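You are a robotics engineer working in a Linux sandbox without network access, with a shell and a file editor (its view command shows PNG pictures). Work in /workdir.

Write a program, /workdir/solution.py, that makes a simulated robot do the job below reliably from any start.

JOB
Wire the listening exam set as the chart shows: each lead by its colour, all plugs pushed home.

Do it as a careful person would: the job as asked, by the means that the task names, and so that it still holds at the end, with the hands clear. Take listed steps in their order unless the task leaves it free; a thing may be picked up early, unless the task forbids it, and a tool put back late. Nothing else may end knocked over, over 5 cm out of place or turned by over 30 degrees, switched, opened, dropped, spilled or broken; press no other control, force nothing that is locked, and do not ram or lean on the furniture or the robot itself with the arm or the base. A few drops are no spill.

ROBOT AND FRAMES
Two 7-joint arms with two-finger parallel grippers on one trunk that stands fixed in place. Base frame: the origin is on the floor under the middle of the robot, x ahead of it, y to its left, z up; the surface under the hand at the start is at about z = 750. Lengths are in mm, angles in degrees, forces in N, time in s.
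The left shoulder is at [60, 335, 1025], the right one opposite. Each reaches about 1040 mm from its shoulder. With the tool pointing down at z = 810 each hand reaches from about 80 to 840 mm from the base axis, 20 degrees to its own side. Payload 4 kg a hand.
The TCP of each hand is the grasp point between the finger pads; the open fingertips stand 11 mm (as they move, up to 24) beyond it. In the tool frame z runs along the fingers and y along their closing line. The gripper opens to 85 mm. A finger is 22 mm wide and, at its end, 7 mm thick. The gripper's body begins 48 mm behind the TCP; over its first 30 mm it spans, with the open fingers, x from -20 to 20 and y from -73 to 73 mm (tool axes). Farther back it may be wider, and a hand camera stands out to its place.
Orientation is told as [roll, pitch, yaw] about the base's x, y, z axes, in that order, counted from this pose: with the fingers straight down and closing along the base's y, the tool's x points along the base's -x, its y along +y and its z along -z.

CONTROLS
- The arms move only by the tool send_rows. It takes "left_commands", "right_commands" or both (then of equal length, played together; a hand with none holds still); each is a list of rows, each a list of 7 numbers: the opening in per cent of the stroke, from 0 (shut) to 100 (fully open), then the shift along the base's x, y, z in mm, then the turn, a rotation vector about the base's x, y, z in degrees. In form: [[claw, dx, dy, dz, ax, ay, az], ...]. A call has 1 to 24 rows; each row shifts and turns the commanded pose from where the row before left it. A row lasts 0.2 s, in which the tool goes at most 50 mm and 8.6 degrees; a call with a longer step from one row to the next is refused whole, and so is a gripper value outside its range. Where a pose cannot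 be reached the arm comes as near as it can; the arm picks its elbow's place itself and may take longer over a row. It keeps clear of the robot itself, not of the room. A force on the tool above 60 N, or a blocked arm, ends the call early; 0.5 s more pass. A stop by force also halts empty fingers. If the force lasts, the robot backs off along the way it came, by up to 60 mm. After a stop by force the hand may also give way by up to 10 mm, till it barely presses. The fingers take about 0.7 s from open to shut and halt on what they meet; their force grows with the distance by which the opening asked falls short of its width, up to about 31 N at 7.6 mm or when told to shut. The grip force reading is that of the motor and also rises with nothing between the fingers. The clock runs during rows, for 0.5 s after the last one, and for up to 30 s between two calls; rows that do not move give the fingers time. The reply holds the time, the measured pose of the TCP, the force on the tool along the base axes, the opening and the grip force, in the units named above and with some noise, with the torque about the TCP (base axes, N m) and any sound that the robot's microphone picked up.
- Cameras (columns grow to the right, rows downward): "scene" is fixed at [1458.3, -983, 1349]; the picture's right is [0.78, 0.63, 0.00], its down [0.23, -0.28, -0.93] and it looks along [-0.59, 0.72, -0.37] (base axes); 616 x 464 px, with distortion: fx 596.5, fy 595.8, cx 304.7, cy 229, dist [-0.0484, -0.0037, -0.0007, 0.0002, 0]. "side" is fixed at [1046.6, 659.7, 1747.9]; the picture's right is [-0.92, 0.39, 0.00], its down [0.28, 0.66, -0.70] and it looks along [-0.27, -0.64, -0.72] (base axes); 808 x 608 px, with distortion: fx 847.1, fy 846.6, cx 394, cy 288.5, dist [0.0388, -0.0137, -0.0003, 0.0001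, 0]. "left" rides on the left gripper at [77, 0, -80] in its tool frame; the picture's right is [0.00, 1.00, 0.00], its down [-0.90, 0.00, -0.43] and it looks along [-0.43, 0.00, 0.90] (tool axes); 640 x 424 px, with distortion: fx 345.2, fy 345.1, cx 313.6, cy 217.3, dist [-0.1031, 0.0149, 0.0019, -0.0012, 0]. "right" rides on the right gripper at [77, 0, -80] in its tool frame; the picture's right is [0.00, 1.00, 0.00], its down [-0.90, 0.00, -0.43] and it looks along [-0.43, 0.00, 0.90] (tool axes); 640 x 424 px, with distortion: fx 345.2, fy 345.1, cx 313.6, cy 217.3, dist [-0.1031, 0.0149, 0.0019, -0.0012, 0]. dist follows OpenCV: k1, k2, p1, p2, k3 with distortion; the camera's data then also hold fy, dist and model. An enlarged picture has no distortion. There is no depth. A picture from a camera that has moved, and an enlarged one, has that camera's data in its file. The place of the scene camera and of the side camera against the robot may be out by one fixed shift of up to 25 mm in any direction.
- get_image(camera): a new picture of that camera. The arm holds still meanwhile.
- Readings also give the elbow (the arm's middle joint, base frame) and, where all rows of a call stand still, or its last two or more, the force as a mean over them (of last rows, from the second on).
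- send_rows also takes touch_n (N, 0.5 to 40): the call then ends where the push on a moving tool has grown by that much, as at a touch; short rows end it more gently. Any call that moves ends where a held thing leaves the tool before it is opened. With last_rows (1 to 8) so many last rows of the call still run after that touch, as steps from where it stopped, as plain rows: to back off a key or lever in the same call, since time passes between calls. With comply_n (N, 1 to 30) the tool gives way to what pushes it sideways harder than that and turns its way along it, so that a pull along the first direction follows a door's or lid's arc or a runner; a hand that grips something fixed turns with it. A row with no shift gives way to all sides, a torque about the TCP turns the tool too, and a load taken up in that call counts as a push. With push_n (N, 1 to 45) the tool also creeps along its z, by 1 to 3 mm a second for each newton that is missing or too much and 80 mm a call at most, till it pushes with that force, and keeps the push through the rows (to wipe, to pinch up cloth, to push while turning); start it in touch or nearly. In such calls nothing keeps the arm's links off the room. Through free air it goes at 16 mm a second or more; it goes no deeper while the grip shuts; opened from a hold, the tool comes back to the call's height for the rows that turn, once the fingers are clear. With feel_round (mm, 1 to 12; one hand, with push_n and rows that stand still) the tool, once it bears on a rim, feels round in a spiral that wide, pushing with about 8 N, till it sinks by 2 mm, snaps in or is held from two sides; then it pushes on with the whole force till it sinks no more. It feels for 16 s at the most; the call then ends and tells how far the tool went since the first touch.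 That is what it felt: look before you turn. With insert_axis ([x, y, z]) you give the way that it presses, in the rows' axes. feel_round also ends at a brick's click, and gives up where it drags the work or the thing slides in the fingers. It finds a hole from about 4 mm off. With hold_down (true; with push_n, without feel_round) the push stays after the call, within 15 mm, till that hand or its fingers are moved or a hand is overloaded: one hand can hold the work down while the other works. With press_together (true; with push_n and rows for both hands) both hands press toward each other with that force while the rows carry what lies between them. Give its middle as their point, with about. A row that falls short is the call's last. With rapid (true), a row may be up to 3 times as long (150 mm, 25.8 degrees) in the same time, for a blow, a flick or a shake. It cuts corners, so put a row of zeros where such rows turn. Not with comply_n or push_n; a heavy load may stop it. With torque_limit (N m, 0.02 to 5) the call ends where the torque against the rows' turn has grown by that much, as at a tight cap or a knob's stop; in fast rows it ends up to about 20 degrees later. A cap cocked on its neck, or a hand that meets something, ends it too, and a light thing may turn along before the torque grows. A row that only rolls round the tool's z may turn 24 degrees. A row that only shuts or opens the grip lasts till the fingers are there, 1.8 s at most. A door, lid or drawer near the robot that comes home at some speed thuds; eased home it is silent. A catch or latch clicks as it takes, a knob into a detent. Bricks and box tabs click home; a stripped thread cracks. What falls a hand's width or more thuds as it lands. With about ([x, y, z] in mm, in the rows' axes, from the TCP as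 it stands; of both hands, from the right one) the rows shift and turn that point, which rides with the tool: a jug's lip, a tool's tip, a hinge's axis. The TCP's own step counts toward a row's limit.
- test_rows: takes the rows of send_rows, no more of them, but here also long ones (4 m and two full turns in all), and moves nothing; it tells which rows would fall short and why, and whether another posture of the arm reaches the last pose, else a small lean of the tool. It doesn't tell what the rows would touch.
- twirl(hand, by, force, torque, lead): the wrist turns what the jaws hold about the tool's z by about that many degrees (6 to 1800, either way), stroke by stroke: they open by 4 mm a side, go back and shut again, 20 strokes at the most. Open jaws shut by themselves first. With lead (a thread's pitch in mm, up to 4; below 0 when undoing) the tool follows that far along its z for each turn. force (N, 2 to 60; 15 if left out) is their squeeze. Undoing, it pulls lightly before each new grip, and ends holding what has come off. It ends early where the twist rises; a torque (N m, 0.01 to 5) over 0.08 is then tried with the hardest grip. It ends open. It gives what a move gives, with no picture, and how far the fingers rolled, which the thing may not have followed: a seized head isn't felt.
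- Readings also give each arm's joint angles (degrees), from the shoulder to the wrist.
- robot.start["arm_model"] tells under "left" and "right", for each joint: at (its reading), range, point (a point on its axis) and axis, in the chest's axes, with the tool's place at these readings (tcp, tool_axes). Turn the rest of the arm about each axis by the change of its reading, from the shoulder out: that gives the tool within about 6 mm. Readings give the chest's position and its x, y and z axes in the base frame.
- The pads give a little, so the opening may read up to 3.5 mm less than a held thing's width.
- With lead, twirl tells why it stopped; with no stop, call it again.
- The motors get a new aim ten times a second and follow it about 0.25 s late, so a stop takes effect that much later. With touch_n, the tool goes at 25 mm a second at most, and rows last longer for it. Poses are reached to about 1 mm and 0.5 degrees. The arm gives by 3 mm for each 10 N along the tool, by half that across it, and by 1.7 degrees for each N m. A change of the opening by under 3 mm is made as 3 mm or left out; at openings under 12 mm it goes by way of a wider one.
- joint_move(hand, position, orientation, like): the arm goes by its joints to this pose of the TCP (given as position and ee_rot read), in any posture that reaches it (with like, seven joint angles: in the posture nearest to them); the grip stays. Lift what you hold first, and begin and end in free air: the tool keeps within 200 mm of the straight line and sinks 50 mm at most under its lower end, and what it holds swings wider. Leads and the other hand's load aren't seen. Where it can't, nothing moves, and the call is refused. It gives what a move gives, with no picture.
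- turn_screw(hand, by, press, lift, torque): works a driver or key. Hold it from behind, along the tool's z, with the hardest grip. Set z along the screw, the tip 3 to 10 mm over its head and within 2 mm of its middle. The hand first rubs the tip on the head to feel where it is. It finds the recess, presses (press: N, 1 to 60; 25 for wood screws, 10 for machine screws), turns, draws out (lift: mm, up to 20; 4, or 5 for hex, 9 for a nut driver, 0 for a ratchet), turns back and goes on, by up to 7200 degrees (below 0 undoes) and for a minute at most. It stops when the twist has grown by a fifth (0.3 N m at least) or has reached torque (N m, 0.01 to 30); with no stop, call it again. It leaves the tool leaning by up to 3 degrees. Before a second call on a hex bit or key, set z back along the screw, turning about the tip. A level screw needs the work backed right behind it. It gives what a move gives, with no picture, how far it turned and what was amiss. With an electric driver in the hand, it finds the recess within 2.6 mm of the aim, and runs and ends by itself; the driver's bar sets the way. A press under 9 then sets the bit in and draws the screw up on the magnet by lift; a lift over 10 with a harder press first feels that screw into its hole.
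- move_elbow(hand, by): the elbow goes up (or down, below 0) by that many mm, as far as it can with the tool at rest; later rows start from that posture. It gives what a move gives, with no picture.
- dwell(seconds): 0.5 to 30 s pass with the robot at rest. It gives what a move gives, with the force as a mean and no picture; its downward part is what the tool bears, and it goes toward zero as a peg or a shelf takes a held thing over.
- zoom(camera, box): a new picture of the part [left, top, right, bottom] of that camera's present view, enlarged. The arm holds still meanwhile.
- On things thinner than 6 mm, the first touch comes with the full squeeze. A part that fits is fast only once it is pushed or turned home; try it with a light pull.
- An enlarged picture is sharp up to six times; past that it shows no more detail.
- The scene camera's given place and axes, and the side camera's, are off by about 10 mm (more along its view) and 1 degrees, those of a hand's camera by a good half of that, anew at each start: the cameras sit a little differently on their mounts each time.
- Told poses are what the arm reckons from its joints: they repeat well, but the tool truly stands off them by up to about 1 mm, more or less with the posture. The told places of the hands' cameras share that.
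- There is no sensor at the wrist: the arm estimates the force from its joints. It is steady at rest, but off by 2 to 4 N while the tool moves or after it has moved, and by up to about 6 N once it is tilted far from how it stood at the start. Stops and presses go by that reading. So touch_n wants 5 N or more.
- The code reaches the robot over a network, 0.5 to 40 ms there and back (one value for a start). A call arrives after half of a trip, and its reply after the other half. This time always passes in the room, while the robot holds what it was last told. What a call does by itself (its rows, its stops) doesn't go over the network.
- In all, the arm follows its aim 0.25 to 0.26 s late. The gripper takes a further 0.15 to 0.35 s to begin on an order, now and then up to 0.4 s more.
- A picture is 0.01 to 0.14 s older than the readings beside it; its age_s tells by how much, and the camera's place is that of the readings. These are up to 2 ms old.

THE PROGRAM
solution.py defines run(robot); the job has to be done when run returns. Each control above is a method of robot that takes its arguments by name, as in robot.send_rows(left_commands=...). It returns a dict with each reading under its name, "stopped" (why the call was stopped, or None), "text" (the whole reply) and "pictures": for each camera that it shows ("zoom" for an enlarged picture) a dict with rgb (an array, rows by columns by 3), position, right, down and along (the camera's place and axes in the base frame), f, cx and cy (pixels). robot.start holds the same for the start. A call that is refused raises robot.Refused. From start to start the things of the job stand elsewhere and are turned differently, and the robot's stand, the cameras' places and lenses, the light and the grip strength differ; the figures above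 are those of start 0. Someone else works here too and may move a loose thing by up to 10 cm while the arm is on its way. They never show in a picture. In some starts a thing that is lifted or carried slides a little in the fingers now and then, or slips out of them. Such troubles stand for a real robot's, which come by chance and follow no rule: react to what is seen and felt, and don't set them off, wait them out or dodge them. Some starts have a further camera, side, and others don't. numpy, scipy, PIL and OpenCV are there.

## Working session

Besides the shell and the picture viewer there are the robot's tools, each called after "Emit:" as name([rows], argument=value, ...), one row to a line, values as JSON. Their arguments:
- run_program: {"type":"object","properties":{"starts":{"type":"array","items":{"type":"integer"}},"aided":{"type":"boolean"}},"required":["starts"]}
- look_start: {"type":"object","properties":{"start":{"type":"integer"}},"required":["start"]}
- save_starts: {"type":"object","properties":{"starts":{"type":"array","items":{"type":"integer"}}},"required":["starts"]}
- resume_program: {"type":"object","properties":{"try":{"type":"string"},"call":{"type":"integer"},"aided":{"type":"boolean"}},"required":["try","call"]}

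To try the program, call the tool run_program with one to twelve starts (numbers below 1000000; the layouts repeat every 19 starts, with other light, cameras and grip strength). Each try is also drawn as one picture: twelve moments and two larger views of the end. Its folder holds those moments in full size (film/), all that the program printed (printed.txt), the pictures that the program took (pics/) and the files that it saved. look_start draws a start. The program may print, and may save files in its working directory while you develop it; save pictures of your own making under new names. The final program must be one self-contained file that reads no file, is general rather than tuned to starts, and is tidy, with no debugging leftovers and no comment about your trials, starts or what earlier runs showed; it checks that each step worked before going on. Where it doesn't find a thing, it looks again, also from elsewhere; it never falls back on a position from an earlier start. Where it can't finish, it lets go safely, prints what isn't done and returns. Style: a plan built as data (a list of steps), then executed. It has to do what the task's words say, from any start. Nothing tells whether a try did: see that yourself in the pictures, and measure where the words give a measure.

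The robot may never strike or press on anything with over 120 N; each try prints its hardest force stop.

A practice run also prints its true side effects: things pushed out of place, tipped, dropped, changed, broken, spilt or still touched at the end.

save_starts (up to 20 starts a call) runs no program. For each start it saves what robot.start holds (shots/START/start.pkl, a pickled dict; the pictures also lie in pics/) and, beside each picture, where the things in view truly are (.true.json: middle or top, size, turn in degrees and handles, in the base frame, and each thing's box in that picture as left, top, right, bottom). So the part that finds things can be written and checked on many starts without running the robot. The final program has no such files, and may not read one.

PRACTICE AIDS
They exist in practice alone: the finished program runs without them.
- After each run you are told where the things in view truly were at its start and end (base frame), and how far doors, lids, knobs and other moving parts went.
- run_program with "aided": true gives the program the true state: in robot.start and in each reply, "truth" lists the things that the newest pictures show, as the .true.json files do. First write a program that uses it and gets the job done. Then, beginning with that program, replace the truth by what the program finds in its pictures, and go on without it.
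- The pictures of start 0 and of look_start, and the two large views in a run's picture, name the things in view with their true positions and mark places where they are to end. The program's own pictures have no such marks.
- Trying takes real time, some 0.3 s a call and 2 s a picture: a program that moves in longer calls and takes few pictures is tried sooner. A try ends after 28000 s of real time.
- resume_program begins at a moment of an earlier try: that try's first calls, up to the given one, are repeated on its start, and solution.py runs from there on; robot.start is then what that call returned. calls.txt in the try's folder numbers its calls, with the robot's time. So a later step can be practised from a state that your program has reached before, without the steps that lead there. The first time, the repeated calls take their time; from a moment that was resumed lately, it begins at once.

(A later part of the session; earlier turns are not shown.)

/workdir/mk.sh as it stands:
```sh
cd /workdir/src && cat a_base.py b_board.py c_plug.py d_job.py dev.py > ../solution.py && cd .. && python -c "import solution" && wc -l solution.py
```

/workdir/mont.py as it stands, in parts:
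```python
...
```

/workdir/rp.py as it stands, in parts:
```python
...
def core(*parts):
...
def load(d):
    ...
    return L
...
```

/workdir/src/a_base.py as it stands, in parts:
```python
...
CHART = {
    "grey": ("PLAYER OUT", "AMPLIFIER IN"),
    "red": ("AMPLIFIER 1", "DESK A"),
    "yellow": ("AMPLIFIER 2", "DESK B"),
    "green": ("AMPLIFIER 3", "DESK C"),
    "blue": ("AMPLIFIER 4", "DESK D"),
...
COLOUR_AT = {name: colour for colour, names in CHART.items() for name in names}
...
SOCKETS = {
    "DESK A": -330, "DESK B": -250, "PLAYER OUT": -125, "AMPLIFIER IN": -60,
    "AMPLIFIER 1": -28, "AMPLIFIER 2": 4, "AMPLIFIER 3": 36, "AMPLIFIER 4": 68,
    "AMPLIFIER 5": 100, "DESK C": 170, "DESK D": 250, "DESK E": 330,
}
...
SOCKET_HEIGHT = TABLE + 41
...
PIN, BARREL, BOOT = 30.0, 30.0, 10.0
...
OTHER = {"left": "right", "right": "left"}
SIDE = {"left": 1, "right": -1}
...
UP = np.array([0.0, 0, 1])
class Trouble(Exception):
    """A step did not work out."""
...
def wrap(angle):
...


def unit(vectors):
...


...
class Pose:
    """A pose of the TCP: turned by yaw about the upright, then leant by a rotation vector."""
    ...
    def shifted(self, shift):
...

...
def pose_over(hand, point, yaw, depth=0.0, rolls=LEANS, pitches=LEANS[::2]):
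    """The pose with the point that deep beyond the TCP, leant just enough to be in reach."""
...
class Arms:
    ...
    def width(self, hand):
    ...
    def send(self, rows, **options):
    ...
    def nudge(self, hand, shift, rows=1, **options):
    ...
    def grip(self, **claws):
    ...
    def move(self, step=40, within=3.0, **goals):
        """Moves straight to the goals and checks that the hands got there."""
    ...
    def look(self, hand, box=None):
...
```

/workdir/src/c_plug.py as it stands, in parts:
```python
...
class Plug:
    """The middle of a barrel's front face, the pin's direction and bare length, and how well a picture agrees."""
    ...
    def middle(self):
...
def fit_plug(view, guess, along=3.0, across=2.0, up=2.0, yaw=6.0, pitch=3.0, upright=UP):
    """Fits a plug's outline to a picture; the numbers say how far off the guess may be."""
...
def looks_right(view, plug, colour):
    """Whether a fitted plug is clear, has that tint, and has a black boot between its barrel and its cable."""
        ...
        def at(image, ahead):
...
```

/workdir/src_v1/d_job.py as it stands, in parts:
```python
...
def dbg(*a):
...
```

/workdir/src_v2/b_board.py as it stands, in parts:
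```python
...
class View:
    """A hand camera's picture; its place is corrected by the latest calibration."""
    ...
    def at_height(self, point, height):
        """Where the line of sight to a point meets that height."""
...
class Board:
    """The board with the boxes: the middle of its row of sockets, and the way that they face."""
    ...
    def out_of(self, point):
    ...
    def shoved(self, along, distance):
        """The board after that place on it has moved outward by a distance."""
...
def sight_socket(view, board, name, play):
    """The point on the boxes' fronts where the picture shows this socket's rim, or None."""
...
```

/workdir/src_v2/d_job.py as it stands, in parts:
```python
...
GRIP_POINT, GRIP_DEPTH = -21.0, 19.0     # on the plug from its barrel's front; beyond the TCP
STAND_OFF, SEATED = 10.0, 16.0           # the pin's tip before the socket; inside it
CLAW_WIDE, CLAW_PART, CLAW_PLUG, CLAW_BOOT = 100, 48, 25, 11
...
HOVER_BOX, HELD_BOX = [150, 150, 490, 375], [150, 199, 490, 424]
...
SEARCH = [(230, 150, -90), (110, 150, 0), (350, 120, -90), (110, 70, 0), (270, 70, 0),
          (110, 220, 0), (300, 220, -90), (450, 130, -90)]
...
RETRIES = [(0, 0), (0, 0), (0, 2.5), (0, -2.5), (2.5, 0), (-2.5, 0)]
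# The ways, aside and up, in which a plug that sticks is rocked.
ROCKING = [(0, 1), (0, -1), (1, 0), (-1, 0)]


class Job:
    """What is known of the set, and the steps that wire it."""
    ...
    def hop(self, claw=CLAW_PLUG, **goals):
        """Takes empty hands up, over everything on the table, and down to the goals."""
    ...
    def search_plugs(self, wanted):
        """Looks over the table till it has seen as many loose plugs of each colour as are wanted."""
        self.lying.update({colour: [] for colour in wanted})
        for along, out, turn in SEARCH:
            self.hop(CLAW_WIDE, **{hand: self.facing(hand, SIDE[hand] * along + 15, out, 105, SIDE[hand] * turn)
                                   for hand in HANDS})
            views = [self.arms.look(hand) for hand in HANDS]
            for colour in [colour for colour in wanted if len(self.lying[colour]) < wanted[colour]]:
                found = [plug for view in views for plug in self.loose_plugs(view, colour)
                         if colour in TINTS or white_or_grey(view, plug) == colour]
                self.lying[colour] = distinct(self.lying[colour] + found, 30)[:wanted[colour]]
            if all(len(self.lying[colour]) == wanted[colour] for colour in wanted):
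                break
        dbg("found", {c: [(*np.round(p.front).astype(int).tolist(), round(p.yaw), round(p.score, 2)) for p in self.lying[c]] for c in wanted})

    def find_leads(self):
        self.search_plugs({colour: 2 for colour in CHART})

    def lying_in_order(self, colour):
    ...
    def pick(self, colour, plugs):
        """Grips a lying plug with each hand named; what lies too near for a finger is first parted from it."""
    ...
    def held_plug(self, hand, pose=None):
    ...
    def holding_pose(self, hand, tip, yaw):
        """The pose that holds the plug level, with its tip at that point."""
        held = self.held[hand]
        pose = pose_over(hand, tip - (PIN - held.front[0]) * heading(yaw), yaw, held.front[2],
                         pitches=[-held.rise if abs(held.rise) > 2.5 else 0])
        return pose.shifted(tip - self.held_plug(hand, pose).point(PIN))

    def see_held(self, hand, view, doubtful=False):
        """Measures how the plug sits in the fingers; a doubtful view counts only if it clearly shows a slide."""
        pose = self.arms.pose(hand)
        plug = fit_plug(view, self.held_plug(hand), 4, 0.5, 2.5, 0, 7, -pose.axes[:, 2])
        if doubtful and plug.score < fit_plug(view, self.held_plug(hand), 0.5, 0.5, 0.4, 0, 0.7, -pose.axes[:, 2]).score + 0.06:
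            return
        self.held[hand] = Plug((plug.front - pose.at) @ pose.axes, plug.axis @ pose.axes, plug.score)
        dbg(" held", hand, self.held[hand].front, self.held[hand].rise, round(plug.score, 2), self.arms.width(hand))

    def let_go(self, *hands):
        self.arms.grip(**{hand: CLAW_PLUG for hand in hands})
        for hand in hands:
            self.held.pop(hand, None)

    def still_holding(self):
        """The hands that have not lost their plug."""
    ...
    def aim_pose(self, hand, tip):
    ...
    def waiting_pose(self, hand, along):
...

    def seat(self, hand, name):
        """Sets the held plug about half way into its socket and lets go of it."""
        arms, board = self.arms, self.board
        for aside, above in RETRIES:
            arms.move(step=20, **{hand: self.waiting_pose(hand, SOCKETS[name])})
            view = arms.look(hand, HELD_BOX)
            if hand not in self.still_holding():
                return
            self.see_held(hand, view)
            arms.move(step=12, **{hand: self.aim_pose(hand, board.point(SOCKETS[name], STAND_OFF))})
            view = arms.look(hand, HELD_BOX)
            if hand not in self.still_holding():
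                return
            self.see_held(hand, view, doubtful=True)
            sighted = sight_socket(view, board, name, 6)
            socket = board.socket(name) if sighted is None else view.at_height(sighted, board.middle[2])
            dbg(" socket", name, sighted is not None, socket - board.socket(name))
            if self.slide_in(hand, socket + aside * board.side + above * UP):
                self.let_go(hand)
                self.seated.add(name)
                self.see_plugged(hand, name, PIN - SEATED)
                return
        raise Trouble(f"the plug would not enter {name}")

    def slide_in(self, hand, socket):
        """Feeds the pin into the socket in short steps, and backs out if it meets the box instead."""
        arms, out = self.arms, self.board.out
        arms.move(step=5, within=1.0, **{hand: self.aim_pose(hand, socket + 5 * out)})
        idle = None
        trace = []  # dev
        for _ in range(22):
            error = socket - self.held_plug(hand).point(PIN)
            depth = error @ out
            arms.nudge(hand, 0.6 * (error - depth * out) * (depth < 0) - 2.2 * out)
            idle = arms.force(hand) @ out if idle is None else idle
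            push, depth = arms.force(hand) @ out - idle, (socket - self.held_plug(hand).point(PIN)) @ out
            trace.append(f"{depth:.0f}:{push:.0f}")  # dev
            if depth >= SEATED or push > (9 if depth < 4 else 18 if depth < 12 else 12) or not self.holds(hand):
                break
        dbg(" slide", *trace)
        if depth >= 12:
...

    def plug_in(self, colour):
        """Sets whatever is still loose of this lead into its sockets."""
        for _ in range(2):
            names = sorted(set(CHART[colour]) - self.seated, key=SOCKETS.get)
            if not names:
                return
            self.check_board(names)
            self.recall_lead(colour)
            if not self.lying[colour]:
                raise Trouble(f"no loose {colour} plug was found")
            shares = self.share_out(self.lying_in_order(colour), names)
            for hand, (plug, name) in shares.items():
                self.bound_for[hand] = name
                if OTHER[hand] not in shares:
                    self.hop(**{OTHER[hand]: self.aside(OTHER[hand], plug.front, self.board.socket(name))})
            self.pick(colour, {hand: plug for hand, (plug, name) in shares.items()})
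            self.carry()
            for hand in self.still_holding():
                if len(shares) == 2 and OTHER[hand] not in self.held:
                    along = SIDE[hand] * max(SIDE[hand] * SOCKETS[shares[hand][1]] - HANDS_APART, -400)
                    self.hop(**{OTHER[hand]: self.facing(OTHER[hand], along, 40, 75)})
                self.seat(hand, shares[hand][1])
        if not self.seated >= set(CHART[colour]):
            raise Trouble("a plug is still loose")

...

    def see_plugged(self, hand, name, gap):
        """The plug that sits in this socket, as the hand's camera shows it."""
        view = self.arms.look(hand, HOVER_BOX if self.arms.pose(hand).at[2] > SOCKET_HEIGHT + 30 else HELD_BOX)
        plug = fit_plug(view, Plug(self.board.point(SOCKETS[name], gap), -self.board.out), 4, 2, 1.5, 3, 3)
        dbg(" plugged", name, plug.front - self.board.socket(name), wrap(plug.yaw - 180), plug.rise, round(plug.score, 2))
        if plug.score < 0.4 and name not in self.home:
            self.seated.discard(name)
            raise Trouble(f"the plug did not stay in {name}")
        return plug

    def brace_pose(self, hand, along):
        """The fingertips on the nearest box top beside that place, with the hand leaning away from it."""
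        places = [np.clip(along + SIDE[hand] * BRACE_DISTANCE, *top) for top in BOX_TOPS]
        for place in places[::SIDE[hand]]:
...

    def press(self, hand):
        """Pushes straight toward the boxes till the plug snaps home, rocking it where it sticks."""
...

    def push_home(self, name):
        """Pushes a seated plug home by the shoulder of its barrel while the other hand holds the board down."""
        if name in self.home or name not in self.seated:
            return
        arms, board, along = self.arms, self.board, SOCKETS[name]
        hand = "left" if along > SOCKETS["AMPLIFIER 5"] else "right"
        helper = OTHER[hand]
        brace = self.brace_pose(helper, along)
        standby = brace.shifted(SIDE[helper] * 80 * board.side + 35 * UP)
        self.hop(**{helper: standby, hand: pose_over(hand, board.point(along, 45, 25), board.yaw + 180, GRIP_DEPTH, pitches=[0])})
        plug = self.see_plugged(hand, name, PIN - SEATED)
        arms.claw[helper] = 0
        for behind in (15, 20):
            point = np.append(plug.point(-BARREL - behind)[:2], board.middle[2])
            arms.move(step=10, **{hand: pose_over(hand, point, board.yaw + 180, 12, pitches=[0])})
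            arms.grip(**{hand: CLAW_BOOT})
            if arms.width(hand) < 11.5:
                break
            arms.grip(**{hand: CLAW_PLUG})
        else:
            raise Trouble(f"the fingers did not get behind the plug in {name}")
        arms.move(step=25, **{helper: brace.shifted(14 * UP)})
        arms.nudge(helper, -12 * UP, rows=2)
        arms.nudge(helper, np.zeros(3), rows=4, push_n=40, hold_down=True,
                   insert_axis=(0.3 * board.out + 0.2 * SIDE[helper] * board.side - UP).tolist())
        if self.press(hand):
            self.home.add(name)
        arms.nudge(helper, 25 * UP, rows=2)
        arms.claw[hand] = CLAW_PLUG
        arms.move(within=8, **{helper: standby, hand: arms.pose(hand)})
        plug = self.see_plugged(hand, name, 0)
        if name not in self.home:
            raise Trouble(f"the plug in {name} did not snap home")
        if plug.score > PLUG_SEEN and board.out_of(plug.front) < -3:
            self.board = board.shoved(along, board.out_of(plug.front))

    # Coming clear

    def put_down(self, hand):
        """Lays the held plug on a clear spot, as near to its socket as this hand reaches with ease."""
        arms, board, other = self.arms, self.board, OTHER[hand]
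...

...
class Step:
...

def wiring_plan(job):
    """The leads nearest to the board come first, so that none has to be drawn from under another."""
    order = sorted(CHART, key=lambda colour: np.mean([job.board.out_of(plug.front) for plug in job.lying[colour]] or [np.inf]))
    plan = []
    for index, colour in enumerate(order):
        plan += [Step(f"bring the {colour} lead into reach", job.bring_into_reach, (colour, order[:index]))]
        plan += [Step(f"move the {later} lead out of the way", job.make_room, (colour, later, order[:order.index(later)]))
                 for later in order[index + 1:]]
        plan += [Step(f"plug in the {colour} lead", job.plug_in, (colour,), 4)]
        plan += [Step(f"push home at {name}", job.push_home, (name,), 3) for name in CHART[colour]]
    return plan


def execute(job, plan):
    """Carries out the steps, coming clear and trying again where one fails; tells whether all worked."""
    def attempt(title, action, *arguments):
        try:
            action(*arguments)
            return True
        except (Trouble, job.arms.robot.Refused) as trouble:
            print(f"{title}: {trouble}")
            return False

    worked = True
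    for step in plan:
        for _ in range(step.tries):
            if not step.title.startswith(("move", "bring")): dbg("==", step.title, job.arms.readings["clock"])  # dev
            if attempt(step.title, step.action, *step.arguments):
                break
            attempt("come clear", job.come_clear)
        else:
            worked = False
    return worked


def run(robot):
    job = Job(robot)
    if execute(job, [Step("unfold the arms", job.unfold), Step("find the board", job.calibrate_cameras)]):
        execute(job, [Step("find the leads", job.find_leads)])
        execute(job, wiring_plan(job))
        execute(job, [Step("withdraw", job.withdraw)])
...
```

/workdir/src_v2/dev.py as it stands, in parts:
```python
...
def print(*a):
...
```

```bash
cd /workdir; python - <<'E'
def sub(path, old, new):
    s=open(path).read(); assert s.count(old)==1,(path,old,s.count(old)); open(path,'w').write(s.replace(old,new))
def between(path, a, b, new):
    s=open(path).read(); i=s.index(a); j=s.index(b,i) if b else len(s); open(path,'w').write(s[:i]+new+s[j:])
D='src/d_job.py'
sub(D,'''STAND_OFF, SEATED = 10.0, 16.0           # the pin's tip before the socket; inside it''',
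'''STAND_OFF, SEATED = 10.0, 16.5           # the pin's tip before the socket; inside it''')
sub(D,'''ROCKING = [(0, 1), (0, -1), (1, 0), (-1, 0)]
''','''ROCKING = [(0, 1), (0, -1), (1, 0), (-1, 0)]
# The pushes that are tried, one for each rock, to seat a plug and to get it home.
SEATING_PUSHES, HOME_PUSHES = np.linspace(9, 13, 8), np.minimum(np.arange(18, 40, 0.7), 28)
''')
sub(D,"pitches=[-held.rise if abs(held.rise) > 2.5 else 0])","pitches=[-held.rise if abs(held.rise) > 2 else 0])")
between(D,'    def see_held(','    def let_go(','''    def see_held(self, hand, view, margin):
        """Checks how the plug sits in the fingers. It counts as slid if that fits the picture better by a margin."""
        pose, guess = self.arms.pose(hand), self.held_plug(hand)
        pivot, up = guess.point(GRIP_POINT), -pose.axes[:, 2]
        plug = fit_plug(view, guess, 0.5, 0.5, 0.4, 0, 0.7, up)
        axes = [unit(guess.axis + slope * up) for slope in (0, -0.25, -0.6, 0.25)]
        slid = max((fit_plug(view, Plug(pivot - GRIP_POINT * axis, axis), 3, 0.5, 2.5, 0, 5, up) for axis in axes),
                   key=lambda plug: plug.score)
        dbg(" held", hand, self.held[hand].front, self.held[hand].rise, "narrow", (plug.front - guess.front) @ pose.axes, plug.rise - guess.rise, round(plug.score, 2), "wide", (slid.front - guess.front) @ pose.axes, slid.rise - guess.rise, round(slid.score - plug.score, 3))
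        has_slid = slid.score > plug.score + margin
        plug = slid if has_slid else guess.shifted((plug.middle - guess.middle) @ pose.axes[:, 1] * pose.axes[:, 1])
        self.held[hand] = Plug((plug.front - pose.at) @ pose.axes, plug.axis @ pose.axes)
        return has_slid

''')
between(D,'    def seat(','    def plug_in(','''    def seat(self, hand, name):
        """Sets the held plug about half way into its socket and lets go of it."""
        arms, board, along = self.arms, self.board, SOCKETS[name]
        for attempt, (aside, above) in enumerate(RETRIES):
            arms.move(step=20, **{hand: self.waiting_pose(hand, along)})
            for out, up, margin in ((38, 15, 0 if attempt else 0.04), (STAND_OFF, 0, 0.09)):
                arms.move(step=12, **{hand: self.aim_pose(hand, board.point(along, out, up))})
                view = arms.look(hand, HELD_BOX)
                if hand not in self.still_holding():
                    return
                self.see_held(hand, view, margin)
            sighted = sight_socket(view, board, name, 6)
            socket = board.socket(name) if sighted is None else view.at_height(sighted, board.middle[2])
            dbg(" socket", name, sighted is not None, socket - board.socket(name))
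            if self.slide_in(hand, socket + aside * board.side + above * UP):
                self.let_go(hand)
                self.seated.add(name)
                self.see_plugged(hand, name)
                return
        raise Trouble(f"the plug would not enter {name}")

    def feed(self, hand, start, travel, limits):
        """Pushes toward the boxes in short steps, giving way sideways and rocking where the plug sticks.

        It ends at a snap, after that travel or when all the limits of the push are used up, and then
        eases off. It returns how far the hand went from the start.
        """
        arms, board, limits = self.arms, self.board, list(limits)
        idle, snaps = arms.force(hand), arms.snaps
        trace = []  # dev
        for _ in range(len(limits) + 25):
            pose, force = arms.pose(hand), arms.force(hand) - idle
            gone, push = pose.at - start.at, force @ board.out
            trace.append(f"{-gone @ board.out:.0f}:{push:.0f}" + (f"({force @ board.side:.0f},{force[2]:.0f})" if max(abs(force @ board.side), abs(force[2])) > 3.5 else ""))  # dev
            if arms.snaps > snaps or -gone @ board.out >= travel or not limits:
                break
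            steer, ahead = 0.25 * force - 0.7 * (gone - np.clip(gone, -0.4, 0.4)), np.clip((limits[0] - push) / 1.5, -1, 2)
            if push > limits[0] - 2:
                aside, up = ROCKING[-len(limits) % len(ROCKING)]
                steer += 1.5 * (aside * board.side + up * UP)
                limits.pop(0)
            arms.send({hand: [[*(steer - (steer @ board.out + ahead) * board.out), *0.7 * (start.lean - pose.lean)]]})
            if arms.readings["stopped"]:
                raise Trouble(f"a push was stopped: {arms.readings['stopped']}")
        dbg(" feed", arms.snaps - snaps, arms.width(hand), arms.force(OTHER[hand]), *trace)
        return -gone @ board.out

    def slide_in(self, hand, socket):
        """Feeds the pin into the socket, and backs out if it does not get far enough."""
        arms, out = self.arms, self.board.out
        start = self.aim_pose(hand, socket + 5 * out)
        arms.move(step=5, within=1.0, **{hand: start})
        depth = self.feed(hand, start, 5 + SEATED, SEATING_PUSHES) - 5
        if depth >= SEATED - 1:
            return True
        arms.nudge(hand, (max(depth, 0) + 18) * out, rows=4)
        return False

''')
sub(D,'''        It ends at a snap, after that travel or when all the limits of the push are used up, and then
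        eases off. It returns how far the hand went from the start.
''','''        It ends at a snap, after that travel or when the limits of the push are used up, and returns how far it went.
''')
sub(D,'''        self.held[hand] = Plug((plug.front - pose.at) @ pose.axes, plug.axis @ pose.axes)
        return has_slid
''','''        self.held[hand] = Plug((plug.front - pose.at) @ pose.axes, plug.axis @ pose.axes)
''')
sub(D,'''        has_slid = slid.score > plug.score + margin
        plug = slid if has_slid else guess.shifted((plug.middle - guess.middle) @ pose.axes[:, 1] * pose.axes[:, 1])
''','''        aside = (plug.middle - guess.middle) @ pose.axes[:, 1] * pose.axes[:, 1]
        plug = slid if slid.score > plug.score + margin else guess.shifted(aside)
''')
between(D,'    def see_plugged(','    def brace_pose(','''    def viewing_pose(self, hand, name, up):
        return pose_over(hand, self.board.point(SOCKETS[name], 45, up), self.board.yaw + 180, GRIP_DEPTH, pitches=[0])

    def see_plugged(self, hand, name):
        """The plug in this socket as the hand's camera shows it, or None. A socket that is seen empty is noted."""
        board = self.board
        view = self.arms.look(hand, HOVER_BOX if self.arms.pose(hand).at[2] > SOCKET_HEIGHT + 30 else HELD_BOX)
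        plugs = [fit_plug(view, Plug(board.point(SOCKETS[name], gap), unit(sag * UP - board.out), max(gap - 5, 0)), 4, 2, 1.5, 3, 3)
                 for gap, sag in ((0, 0), (PIN - SEATED, 0), (22, 0.12))]
        plug = max((plug for plug in plugs if looks_right(view, plug, COLOUR_AT[name])),
                   key=lambda plug: plug.score - 0.1 * abs(board.out_of(plug.front) - plug.bare - 3) / 10, default=None)
        if plug: dbg(" plugged", name, plug.front - self.board.socket(name), wrap(plug.yaw - 180), plug.rise, round(plug.score, 2))  # dev
        else: dbg(" plugged", name, "not seen")  # dev
        if plug is None and sight_socket(view, board, name, 6) is not None:
            self.seated.discard(name)
            self.home.discard(name)
        return plug

    def reseat(self, hand, name, plug):
        """Draws out a plug that is not far enough in to be pushed, and sets it in afresh."""
        self.pick(COLOUR_AT[name], {hand: plug})
        self.bound_for[hand] = name
        self.seated.discard(name)
        self.arms.nudge(hand, (PIN + STAND_OFF - self.board.out_of(plug.front)) * self.board.out, rows=5)
        self.seat(hand, name)

''')
between(D,'    def press(','    # Coming clear','''    def push_home(self, name):
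        """Pushes a seated plug home by the shoulder of its barrel while the other hand holds the board down."""
        if name in self.home or name not in self.seated:
            return
        arms, board, along = self.arms, self.board, SOCKETS[name]
        hand = "left" if along > SOCKETS["AMPLIFIER 5"] else "right"
        helper = OTHER[hand]
        brace = self.brace_pose(helper, along)
        standby = brace.shifted(SIDE[helper] * 80 * board.side + 35 * UP)
        for up in (25, 25, 40):
            self.hop(**{helper: standby, hand: self.viewing_pose(hand, name, up)})
            plug = self.see_plugged(hand, name)
            if plug and board.out_of(plug.front) < PIN - SEATED + 4:
                break
            if plug:
                self.reseat(hand, name, plug)
            if name not in self.seated:
                return
        else:
            raise Trouble(f"no plug is well seated in {name}")
        self.get_behind(hand, plug)
        self.hold_down(helper, brace)
        snaps = arms.snaps
        self.feed(hand, arms.pose(hand), 30, HOME_PUSHES)
        arms.nudge(hand, (max(arms.force(hand) @ board.out, 0) / 1.5 + 3) * board.out, rows=3)
        arms.nudge(helper, 25 * UP, rows=2)
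        arms.claw[hand] = CLAW_PLUG
        arms.move(within=8, **{helper: standby, hand: arms.pose(hand)})
        if arms.snaps == snaps:
            raise Trouble(f"the plug in {name} did not snap home")
        self.home.add(name)
        plug = self.see_plugged(hand, name)
        if plug and board.out_of(plug.front) < -3:
            self.board = board.shoved(along, board.out_of(plug.front))

    def get_behind(self, hand, plug):
        """Narrows the fingers round a seated plug's boot, so that they will bear on the back of its barrel."""
        arms, board = self.arms, self.board
        for behind in (15, 20):
            point = np.append(plug.point(-BARREL - behind)[:2], board.middle[2])
            arms.move(step=10, **{hand: pose_over(hand, point, board.yaw + 180, 12, pitches=[0])})
            arms.grip(**{hand: CLAW_BOOT})
            if arms.width(hand) < 11.5:
                return
            arms.grip(**{hand: CLAW_PLUG})
        raise Trouble("the fingers did not get behind the plug")

    def hold_down(self, hand, brace):
        arms, board = self.arms, self.board
        arms.claw[hand] = 0
        arms.move(step=25, **{hand: brace.shifted(14 * UP)})
        arms.nudge(hand, -12 * UP, rows=2)
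        arms.nudge(hand, np.zeros(3), rows=4, push_n=40, hold_down=True,
                   insert_axis=(0.3 * board.out + 0.2 * SIDE[hand] * board.side - UP).tolist())

    def inspect(self):
        """Looks at all the sockets once more, and notes the plugs that have not stayed home."""
        names = sorted(SOCKETS, key=SOCKETS.get)
        for pair in zip(names[:6], names[6:]):
            looks = {hand: name for hand, name in zip(("right", "left"), pair)}
            self.hop(**{hand: self.viewing_pose(hand, name, 40) for hand, name in looks.items()})
            for hand, name in looks.items():
                plug = self.see_plugged(hand, name) if name in self.home else None
                if plug and self.board.out_of(plug.front) > 6:
                    self.home.discard(name)

''')
between(D,'def wiring_plan(',None,'''def wiring_plan(job):
    """The steps for the leads that are not home. The nearest come first, so that none is drawn from under another."""
    def distance(colour):
        return np.mean([job.board.out_of(plug.front) for plug in job.lying[colour]] or [np.inf])

    done = [colour for colour in CHART if job.home >= set(CHART[colour])]
    order = done + sorted(set(CHART) - set(done), key=lambda colour: (distance(colour), colour))
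    plan = []
    for index, colour in list(enumerate(order))[len(done):]:
        plan += [Step(f"bring the {colour} lead into reach", job.bring_into_reach, (colour, order[:index]))]
        plan += [Step(f"move the {later} lead out of the way", job.make_room, (colour, later, order[:order.index(later)]))
                 for later in order[index + 1:]]
        plan += [Step(f"plug in the {colour} lead", job.plug_in, (colour,), 4)]
        plan += [Step(f"push home at {name}", job.push_home, (name,), 3) for name in CHART[colour]]
    return plan + [Step("inspect the plugs", job.inspect)]


def execute(job, plan):
    """Carries out the steps, coming clear and trying again where one fails; tells whether all worked."""
    def attempt(title, action, *arguments):
        try:
            action(*arguments)
            return True
        except Exception as trouble:
            print(f"{title}: {trouble}")
            if not isinstance(trouble, Trouble): dbg(_tb.format_exc()[-700:])  # dev
            return False

    worked = True
    for step in plan:
        for _ in range(step.tries):
            if not step.title.startswith(("move", "bring")): dbg("==", step.title, job.arms.readings["clock"])  # dev
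            if attempt(step.title, step.action, *step.arguments):
                break
            attempt("come clear", job.come_clear)
        else:
            worked = False
    return worked


def run(robot):
    job = Job(robot)
    if execute(job, [Step("unfold the arms", job.unfold), Step("find the board", job.calibrate_cameras)]):
        for _ in range(3):
            if len(job.home) < len(SOCKETS):
                execute(job, [Step("find the leads", job.find_leads)])
                execute(job, wiring_plan(job))
        execute(job, [Step("withdraw", job.withdraw)])
    missing = [f"the {COLOUR_AT[name]} plug is not home in {name}" for name in SOCKETS if name not in job.home]
    print("Not done: " + "; ".join(missing) if missing else "All twelve plugs are home.")
''')
sub(D,'''        self.search_plugs({colour: 2 for colour in CHART})
''','''        counts = {colour: len(set(names) - self.seated) for colour, names in CHART.items()}
        self.search_plugs({colour: count for colour, count in counts.items() if count})
''')
sub(D,'''        for along, out, turn in SEARCH:
            self.hop(''','''        for along, out, turn in SEARCH:
            if all(len(self.lying[colour]) == wanted[colour] for colour in wanted):
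                break
            self.hop(''')
sub(D,'''[:wanted[colour]]
            if all(len(self.lying[colour]) == wanted[colour] for colour in wanted):
                break
''','''[:wanted[colour]]
''')
E
sh mk.sh
cat > e19.py <<'E'
from rp import *
m=core('a_base','b_board','c_plug','d_job'); m.dbg=lambda *a:None
D=pickle.load(open('plugged_39.pkl','rb'))+pickle.load(open('plugged_43.pkl','rb'))
errs=[]
for d in D:
    pic=dict(d['pic']); pic['rgb']=cv2.imdecode(pic['rgb'],1); v=m.View(d['hand'],pic,d['err']); b=m.Board(*d['board']); n=d['name']; col=m.COLOUR_AT[n]
    j=m.Job(types.SimpleNamespace(start=None)); j.board=b; j.seated={n}; j.arms.look=lambda *a:v; j.arms.pose=lambda h:m.Pose(np.zeros(3),0)
    p=j.see_plugged(d['hand'],n)
    if p is None: print(d['run'][-2:],d['i'],n,'none',j.seated); continue
    T=[t for t in d['truth'] if t['name']==col+' plug']; t=min(T,key=lambda t:np.linalg.norm(t['centre']-p.front)) if T else None
    e=(p.point(-5)-t['centre']) if t else np.zeros(3); er=p.rise-(t['tilt']-90) if t else 0
    if t and np.linalg.norm(e)<8: errs.append([*e,er,d['gap'],d['z']>821])
    if np.linalg.norm(e)>3 or abs(er)>2.5 or b.out_of(p.front)>16.5: print(d['run'][-2:],d['i'],n,d['gap'],round(p.score,2),'e',e.round(1),round(er,1),'gap',round(b.out_of(p.front),1),p.bare)
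errs=np.array(errs)
for g in (0,14):
    for hi in (0,1):
        x=errs[(errs[:,4]==g)&(errs[:,5]==hi),:4]
        if len(x): print(g,hi,len(x),x.mean(0),x.std(0))
E
python e19.py
```

```text
1243 solution.py
39 137 DESK A 14.0 0.7 e [-0.8 -1.9 -2.3] 0.7 gap 13.9 8.5
39 166 DESK A 0 0.66 e [-2.5 -1.5 -2.3] 1.1 gap -3.8 0
39 353 AMPLIFIER 3 14.0 0.71 e [ 1.3 -0.4  0.6] 0.0 gap 23.7 17
39 385 AMPLIFIER 3 14.0 0.68 e [ 1.3 -1.5  0.6] -0.5 gap 23.7 17
39 446 AMPLIFIER 3 0 0.71 e [ 1.3 -1.3  0.8] -0.3 gap 23.7 17
39 452 AMPLIFIER 3 14.0 0.68 e [ 1.6 -1.   0.9] -1.3 gap 23.9 17
39 513 AMPLIFIER 3 none {'AMPLIFIER 3'}
39 519 AMPLIFIER 3 14.0 0.62 e [ 4.2 -0.8  1.8] -12.9 gap 28.5 17
39 546 AMPLIFIER 3 none set()
39 574 DESK C 0 0.55 e [-1.7 -0.4 -3. ] -1.3 gap -1.3 0
39 743 AMPLIFIER 4 14.0 0.75 e [ 0.4 -0.5 -0.9] 0.4 gap 18.4 17
39 775 AMPLIFIER 4 14.0 0.74 e [ 0.3 -1.2 -0.8] 0.0 gap 17.3 17
39 844 DESK D 0 0.62 e [-2.3  0.1 -2.1] 0.5 gap -2.8 0
42 346 AMPLIFIER 3 14.0 0.73 e [0.7 1.1 0.1] -0.5 gap 19.3 17
42 377 AMPLIFIER 3 14.0 0.7 e [1.2 0.9 0.4] -1.6 gap 19.8 17
42 778 DESK D 0 0.65 e [-2.8 -0.1 -1.5] 0.7 gap -2.3 0
43 156 DESK A 0 0.66 e [-2.7 -0.1 -1.8] 0.9 gap -2.6 0
43 341 AMPLIFIER 3 14.0 0.73 e [-0.5 -0.3 -0.8] 0.3 gap 16.8 17
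43 371 AMPLIFIER 3 14.0 0.72 e [-0.8 -0.3 -0.1] 0.8 gap 17.6 17
43 603 AMPLIFIER 4 14.0 0.75 e [-0.7 -0.3  0. ] 0.6 gap 16.7 17
43 634 AMPLIFIER 4 14.0 0.75 e [-0.8 -0.3  0.1] 0.7 gap 16.5 17
44 99 AMPLIFIER 1 14.0 0.73 e [-0. -1. -0.] 1.0 gap 21.4 17
44 105 AMPLIFIER 1 14.0 0.73 e [-0.4 -0.8 -0.1] 1.1 gap 21.0 17
44 143 AMPLIFIER 1 none set()
44 149 AMPLIFIER 1 none set()
44 180 DESK A 0 0.68 e [-3.1 -0.5 -2.3] 1.1 gap -4.7 0
44 263 DESK E 14.0 0.59 e [0. 0. 0.] 0 gap 17.9 17
44 269 AMPLIFIER 5 14.0 0.73 e [0. 0. 0.] 0 gap 17.4 17
44 301 DESK E 14.0 0.64 e [0. 0. 0.] 0 gap 18.6 17
44 372 AMPLIFIER 3 14.0 0.72 e [ 0.  -0.4 -0.1] 0.5 gap 20.1 17
44 401 AMPLIFIER 3 14.0 0.69 e [-0.1 -1.  -0.5] -0.4 gap 22.0 17
44 462 AMPLIFIER 3 0 0.72 e [ 0.4 -1.   0.2] 0.0 gap 22.5 17
44 468 AMPLIFIER 3 14.0 0.67 e [ 0.8 -1.   0.4] -2.1 gap 22.9 17
44 529 AMPLIFIER 3 0 0.73 e [ 0.4 -0.4 -0.3] -0.2 gap 22.6 17
44 535 AMPLIFIER 3 14.0 0.67 e [ 0.5 -0.2 -0.4] -1.8 gap 22.6 17
44 596 AMPLIFIER 3 0 0.7 e [ 5.1 -1.4  3. ] -3.5 gap 27.2 17
44 929 DESK B 14.0 0.68 e [-0.8 -1.  -1.2] 0.8 gap 17.5 17
44 993 DESK B 14.0 0.64 e [-0.4 -1.1 -0.1] -0.1 gap 18.9 17
0 0 42 [-0.5  -0.42 -0.59  0.26] [1.46 0.7  1.   0.9 ]
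14 0 40 [-0.2  -0.38 -0.22  0.11] [0.62 0.62 0.63 0.7 ]
14 1 45 [ 0.02 -0.44 -0.08 -0.23] [0.94 0.7  0.84 2.06]
```

```bash
cd /workdir; python - <<'E'
def sub(path, old, new):
    s=open(path).read(); assert s.count(old)==1,(path,old,s.count(old)); open(path,'w').write(s.replace(old,new))
D='src/d_job.py'
sub(D,"board.out_of(plug.front) < PIN - SEATED + 4:","board.out_of(plug.front) < PIN - GUIDED:")
sub(D,'''STAND_OFF, SEATED = 10.0, 16.5           # the pin's tip before the socket; inside it
''','''STAND_OFF, SEATED = 10.0, 16.5           # the pin's tip before the socket; inside it
GUIDED = 11.5                            # a pin that is less deep in sags, and would jam under a push
''')
sub(D,"plug.score - 0.1 * abs(board.out_of(plug.front) - plug.bare - 3) / 10","plug.score - 0.01 * abs(board.out_of(plug.front) - plug.bare - 3)")
E
sh mk.sh
```

```text
1244 solution.py
```

Emit:
run_program(starts=[45,46,47,48,49,50], aided=true)

```text
start 45: the program ran to its end; ended at 881 s after 908 calls; force stops 0; side effects: none; picture: runs/016_start45/film.png
truly, at the start (base frame, mm): grey lead middle [744.0, -110.0, 757.0]; grey plug middle [744.0, -320.0, 761.0], turned -178.0 degrees; grey plug middle [744.0, 100.0, 761.0], turned -2.0 degrees; red lead middle [642.0, -85.0, 757.0]; red plug middle [642.0, -295.0, 761.0], turned -4.0 degrees; red plug middle [642.0, 125.0, 761.0], turned -108.0 degrees; yellow lead middle [812.0, -120.0, 757.0]; yellow plug middle [812.0, -330.0, 762.0], turned -95.0 degrees; yellow plug middle [812.0, 90.0, 761.0], turned -2.0 degrees; green lead middle [710.0, -75.0, 757.0]; green plug middle [710.0, -285.0, 761.0], turned -8.0 degrees; green plug middle [710.0, 135.0, 762.0], turned -104.0 degrees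; blue lead middle [778.0, -90.0, 757.0]; blue plug middle [778.0, -300.0, 761.0], turned -178.0 degrees; blue plug middle [778.0, 120.0, 761.0], turned -2.0 degrees; white lead middle [676.0, -125.0, 757.0]
truly, at the end (base frame, mm): grey lead middle [698.0, -189.0, 772.0]; grey plug middle [582.0, -225.0, 791.0], turned 126.0 degrees; grey plug middle [583.0, -160.0, 791.0], turned 88.0 degrees; red lead middle [657.0, -279.0, 777.0]; red plug middle [583.0, -430.0, 791.0], turned -123.0 degrees; red plug middle [583.0, -128.0, 791.0], turned 86.0 degrees; yellow lead middle [678.0, -221.0, 779.0]; yellow plug middle [582.0, -350.0, 791.0], turned 97.0 degrees; yellow plug middle [582.0, -96.0, 791.0], turned 84.0 degrees; green lead middle [696.0, 7.0, 772.0]; green plug middle [582.0, -64.0, 791.0], turned -92.0 degrees; green plug middle [583.0, 70.0, 791.0], turned -87.0 degrees; blue lead middle [692.0, 61.0, 775.0]; blue plug middle [582.0, -32.0, 791.0], turned -113.0 degrees; blue plug middle [583.0, 150.0, 791.0], turned 88.0 degrees; white lead middle [683.0, 117.0, 773.0]
[909] All twelve plugs are home.

start 46: the program ran to its end; ended at 1351 s after 1266 calls; force stops 0; side effects: none; picture: runs/016_start46/film.png
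truly, at the start (base frame, mm): grey lead middle [794.0, -10.0, 757.0]; grey plug middle [794.0, -220.0, 761.0], turned -178.0 degrees; grey plug middle [794.0, 200.0, 761.0], turned -2.0 degrees; red lead middle [692.0, 15.0, 757.0]; red plug middle [692.0, -195.0, 761.0], turned -4.0 degrees; red plug middle [692.0, 225.0, 761.0], turned -108.0 degrees; yellow lead middle [862.0, -20.0, 757.0]; yellow plug middle [862.0, -230.0, 762.0], turned -95.0 degrees; yellow plug middle [862.0, 190.0, 761.0], turned -2.0 degrees; green lead middle [760.0, 25.0, 757.0]; green plug middle [760.0, -185.0, 761.0], turned -8.0 degrees; green plug middle [760.0, 235.0, 762.0], turned -104.0 degrees; blue lead middle [828.0, 10.0, 757.0]; blue plug middle [828.0, -200.0, 761.0], turned -178.0 degrees; blue plug middle [828.0, 220.0, 761.0], turned -2.0 degrees; white lead middle [726.0, -25.0, 757.0]
truly, at the end (base frame, mm): grey lead middle [740.0, -63.0, 773.0]; grey plug middle [633.0, -125.0, 791.0], turned 99.0 degrees; grey plug middle [634.0, -60.0, 791.0], turned 89.0 degrees; red lead middle [708.0, -179.0, 777.0]; red plug middle [635.0, -330.0, 791.0], turned -130.0 degrees; red plug middle [632.0, -28.0, 791.0], turned -64.0 degrees; yellow lead middle [729.0, -120.0, 779.0]; yellow plug middle [635.0, -250.0, 791.0], turned 92.0 degrees; yellow plug middle [633.0, 4.0, 791.0], turned 90.0 degrees; green lead middle [779.0, -33.0, 762.0]; green plug middle [652.0, 36.0, 789.0], turned -137.0 degrees; green plug middle [733.0, 12.0, 772.0], turned -80.0 degrees; blue lead middle [740.0, 163.0, 772.0]; blue plug middle [632.0, 68.0, 791.0], turned 93.0 degrees; blue plug middle [630.0, 250.0, 791.0], turned 88.0 degrees; white lead middle [730.0, 218.0, 773.0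]
[416] plug in the green lead: a hand fell short of its goal
[503] plug in the green lead: a move was stopped: stopped in row 1 (left hand): the arm was blocked; the commanded pose is now the measured one
[528] plug in the green lead: the sockets are not where they were
[559] plug in the green lead: a green plug is not where it was
[1023] plug in the green lead: a hand fell short of its goal
[1051] plug in the green lead: a hand fell short of its goal
[1079] plug in the green lead: a hand fell short of its goal
[1107] plug in the green lead: a hand fell short of its goal
[1157] plug in the green lead: a hand fell short of its goal
[1185] plug in the green lead: a hand fell short of its goal
[1213] plug in the green lead: a hand fell short of its goal
[1241] plug in the green lead: a hand fell short of its goal
[1267] Not done: the green plug is not home in AMPLIFIER 3; the green plug is not home in DESK C

start 47: the program ran to its end; ended at 878 s after 866 calls; force stops 0; side effects: none; picture: runs/016_start47/film.png
truly, at the start (base frame, mm): grey lead middle [744.0, -60.0, 757.0]; grey plug middle [744.0, -270.0, 761.0], turned -178.0 degrees; grey plug middle [744.0, 150.0, 761.0], turned -2.0 degrees; red lead middle [642.0, -35.0, 757.0]; red plug middle [642.0, -245.0, 761.0], turned -4.0 degrees; red plug middle [642.0, 175.0, 761.0], turned -108.0 degrees; yellow lead middle [812.0, -70.0, 757.0]; yellow plug middle [812.0, -280.0, 762.0], turned -95.0 degrees; yellow plug middle [812.0, 140.0, 761.0], turned -2.0 degrees; green lead middle [710.0, -25.0, 757.0]; green plug middle [710.0, -235.0, 761.0], turned -8.0 degrees; green plug middle [710.0, 185.0, 762.0], turned -104.0 degrees; blue lead middle [778.0, -40.0, 757.0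]; blue plug middle [778.0, -250.0, 761.0], turned -178.0 degrees; blue plug middle [778.0, 170.0, 761.0], turned -2.0 degrees; white lead middle [676.0, -75.0, 757.0]
truly, at the end (base frame, mm): grey lead middle [699.0, -138.0, 772.0]; grey plug middle [583.0, -175.0, 791.0], turned 93.0 degrees; grey plug middle [582.0, -110.0, 791.0], turned -83.0 degrees; red lead middle [657.0, -229.0, 777.0]; red plug middle [583.0, -380.0, 791.0], turned -97.0 degrees; red plug middle [583.0, -78.0, 791.0], turned -38.0 degrees; yellow lead middle [679.0, -171.0, 780.0]; yellow plug middle [583.0, -300.0, 791.0], turned 92.0 degrees; yellow plug middle [582.0, -46.0, 791.0], turned 89.0 degrees; green lead middle [696.0, 58.0, 772.0]; green plug middle [583.0, -14.0, 791.0], turned -92.0 degrees; green plug middle [583.0, 120.0, 791.0], turned -87.0 degrees; blue lead middle [692.0, 112.0, 775.0]; blue plug middle [582.0, 18.0, 791.0], turned -97.0 degrees; blue plug middle [582.0, 200.0, 791.0], turned 69.0 degrees; white lead middle [683.0, 166.0, 773.0]
[867] All twelve plugs are home.

start 48: the program ran to its end; ended at 889 s after 879 calls; force stops 0; side effects: none; picture: runs/016_start48/film.png
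truly, at the start (base frame, mm): grey lead middle [744.0, -110.0, 757.0]; grey plug middle [744.0, -320.0, 761.0], turned -178.0 degrees; grey plug middle [744.0, 100.0, 761.0], turned -2.0 degrees; red lead middle [642.0, -85.0, 757.0]; red plug middle [642.0, -295.0, 761.0], turned -4.0 degrees; red plug middle [642.0, 125.0, 761.0], turned -108.0 degrees; yellow lead middle [812.0, -120.0, 757.0]; yellow plug middle [812.0, -330.0, 762.0], turned -95.0 degrees; yellow plug middle [812.0, 90.0, 761.0], turned -2.0 degrees; green lead middle [710.0, -75.0, 757.0]; green plug middle [710.0, -285.0, 761.0], turned -8.0 degrees; green plug middle [710.0, 135.0, 762.0], turned -104.0 degrees; blue lead middle [778.0, -90.0, 757.0]; blue plug middle [778.0, -300.0, 761.0], turned -178.0 degrees; blue plug middle [778.0, 120.0, 761.0], turned -2.0 degrees; white lead middle [676.0, -125.0, 757.0]
truly, at the end (base frame, mm): grey lead middle [699.0, -189.0, 772.0]; grey plug middle [583.0, -225.0, 791.0], turned -99.0 degrees; grey plug middle [583.0, -160.0, 791.0], turned 84.0 degrees; red lead middle [659.0, -277.0, 778.0]; red plug middle [583.0, -430.0, 791.0], turned 93.0 degrees; red plug middle [583.0, -128.0, 791.0], turned 87.0 degrees; yellow lead middle [678.0, -221.0, 779.0]; yellow plug middle [582.0, -350.0, 791.0], turned 92.0 degrees; yellow plug middle [583.0, -96.0, 791.0], turned 88.0 degrees; green lead middle [696.0, 8.0, 772.0]; green plug middle [583.0, -64.0, 791.0], turned -92.0 degrees; green plug middle [582.0, 70.0, 791.0], turned -88.0 degrees; blue lead middle [692.0, 62.0, 775.0]; blue plug middle [582.0, -32.0, 791.0], turned -93.0 degrees; blue plug middle [582.0, 150.0, 791.0], turned -87.0 degrees; white lead middle [683.0, 117.0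, 773.0]
[880] All twelve plugs are home.

start 49: the program ran to its end; ended at 869 s after 877 calls; force stops 0; side effects: none; picture: runs/016_start49/film.png
truly, at the start (base frame, mm): grey lead middle [744.0, -60.0, 757.0]; grey plug middle [744.0, -270.0, 761.0], turned -178.0 degrees; grey plug middle [744.0, 150.0, 761.0], turned -2.0 degrees; red lead middle [642.0, -35.0, 757.0]; red plug middle [642.0, -245.0, 761.0], turned -4.0 degrees; red plug middle [642.0, 175.0, 761.0], turned -108.0 degrees; yellow lead middle [812.0, -70.0, 757.0]; yellow plug middle [812.0, -280.0, 762.0], turned -95.0 degrees; yellow plug middle [812.0, 140.0, 761.0], turned -2.0 degrees; green lead middle [710.0, -25.0, 757.0]; green plug middle [710.0, -235.0, 761.0], turned -8.0 degrees; green plug middle [710.0, 185.0, 762.0], turned -104.0 degrees; blue lead middle [778.0, -40.0, 757.0]; blue plug middle [778.0, -250.0, 761.0], turned -178.0 degrees; blue plug middle [778.0, 170.0, 761.0], turned -2.0 degrees; white lead middle [676.0, -75.0, 757.0]
truly, at the end (base frame, mm): grey lead middle [699.0, -139.0, 772.0]; grey plug middle [582.0, -175.0, 791.0], turned -99.0 degrees; grey plug middle [583.0, -110.0, 791.0], turned -77.0 degrees; red lead middle [656.0, -229.0, 777.0]; red plug middle [582.0, -380.0, 791.0], turned -97.0 degrees; red plug middle [582.0, -78.0, 791.0], turned -85.0 degrees; yellow lead middle [679.0, -171.0, 779.0]; yellow plug middle [582.0, -300.0, 791.0], turned 96.0 degrees; yellow plug middle [583.0, -46.0, 791.0], turned 88.0 degrees; green lead middle [695.0, 58.0, 772.0]; green plug middle [582.0, -14.0, 791.0], turned -92.0 degrees; green plug middle [582.0, 120.0, 791.0], turned -87.0 degrees; blue lead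 middle [692.0, 112.0, 775.0]; blue plug middle [583.0, 18.0, 791.0], turned -111.0 degrees; blue plug middle [583.0, 200.0, 791.0], turned 86.0 degrees; white lead middle [682.0, 167.0, 773.0]
[878] All twelve plugs are home.

start 50: the program ran to its end; ended at 882 s after 895 calls; force stops 0; side effects: none; picture: runs/016_start50/film.png
truly, at the start (base frame, mm): grey lead middle [744.0, -110.0, 757.0]; grey plug middle [744.0, -320.0, 761.0], turned -178.0 degrees; grey plug middle [744.0, 100.0, 761.0], turned -2.0 degrees; red lead middle [642.0, -85.0, 757.0]; red plug middle [642.0, -295.0, 761.0], turned -4.0 degrees; red plug middle [642.0, 125.0, 761.0], turned -108.0 degrees; yellow lead middle [812.0, -120.0, 757.0]; yellow plug middle [812.0, -330.0, 762.0], turned -95.0 degrees; yellow plug middle [812.0, 90.0, 761.0], turned -2.0 degrees; green lead middle [710.0, -75.0, 757.0]; green plug middle [710.0, -285.0, 761.0], turned -8.0 degrees; green plug middle [710.0, 135.0, 762.0], turned -104.0 degrees; blue lead middle [778.0, -90.0, 757.0]; blue plug middle [778.0, -300.0, 761.0], turned -178.0 degrees; blue plug middle [778.0, 120.0, 761.0], turned -2.0 degrees; white lead middle [676.0, -125.0, 757.0]
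truly, at the end (base frame, mm): grey lead middle [699.0, -189.0, 772.0]; grey plug middle [583.0, -225.0, 791.0], turned -92.0 degrees; grey plug middle [583.0, -160.0, 791.0], turned -11.0 degrees; red lead middle [656.0, -279.0, 777.0]; red plug middle [583.0, -430.0, 791.0], turned -103.0 degrees; red plug middle [582.0, -128.0, 791.0], turned 75.0 degrees; yellow lead middle [679.0, -221.0, 779.0]; yellow plug middle [583.0, -350.0, 791.0], turned 98.0 degrees; yellow plug middle [582.0, -96.0, 791.0], turned 89.0 degrees; green lead middle [695.0, 8.0, 772.0]; green plug middle [582.0, -64.0, 791.0], turned -92.0 degrees; green plug middle [582.0, 70.0, 791.0], turned -87.0 degrees; blue lead middle [691.0, 62.0, 775.0]; blue plug middle [582.0, -32.0, 791.0], turned -92.0 degrees; blue plug middle [582.0, 150.0, 791.0], turned 50.0 degrees; white lead middle [682.0, 117.0, 773.0]
[896] All twelve plugs are home.
```

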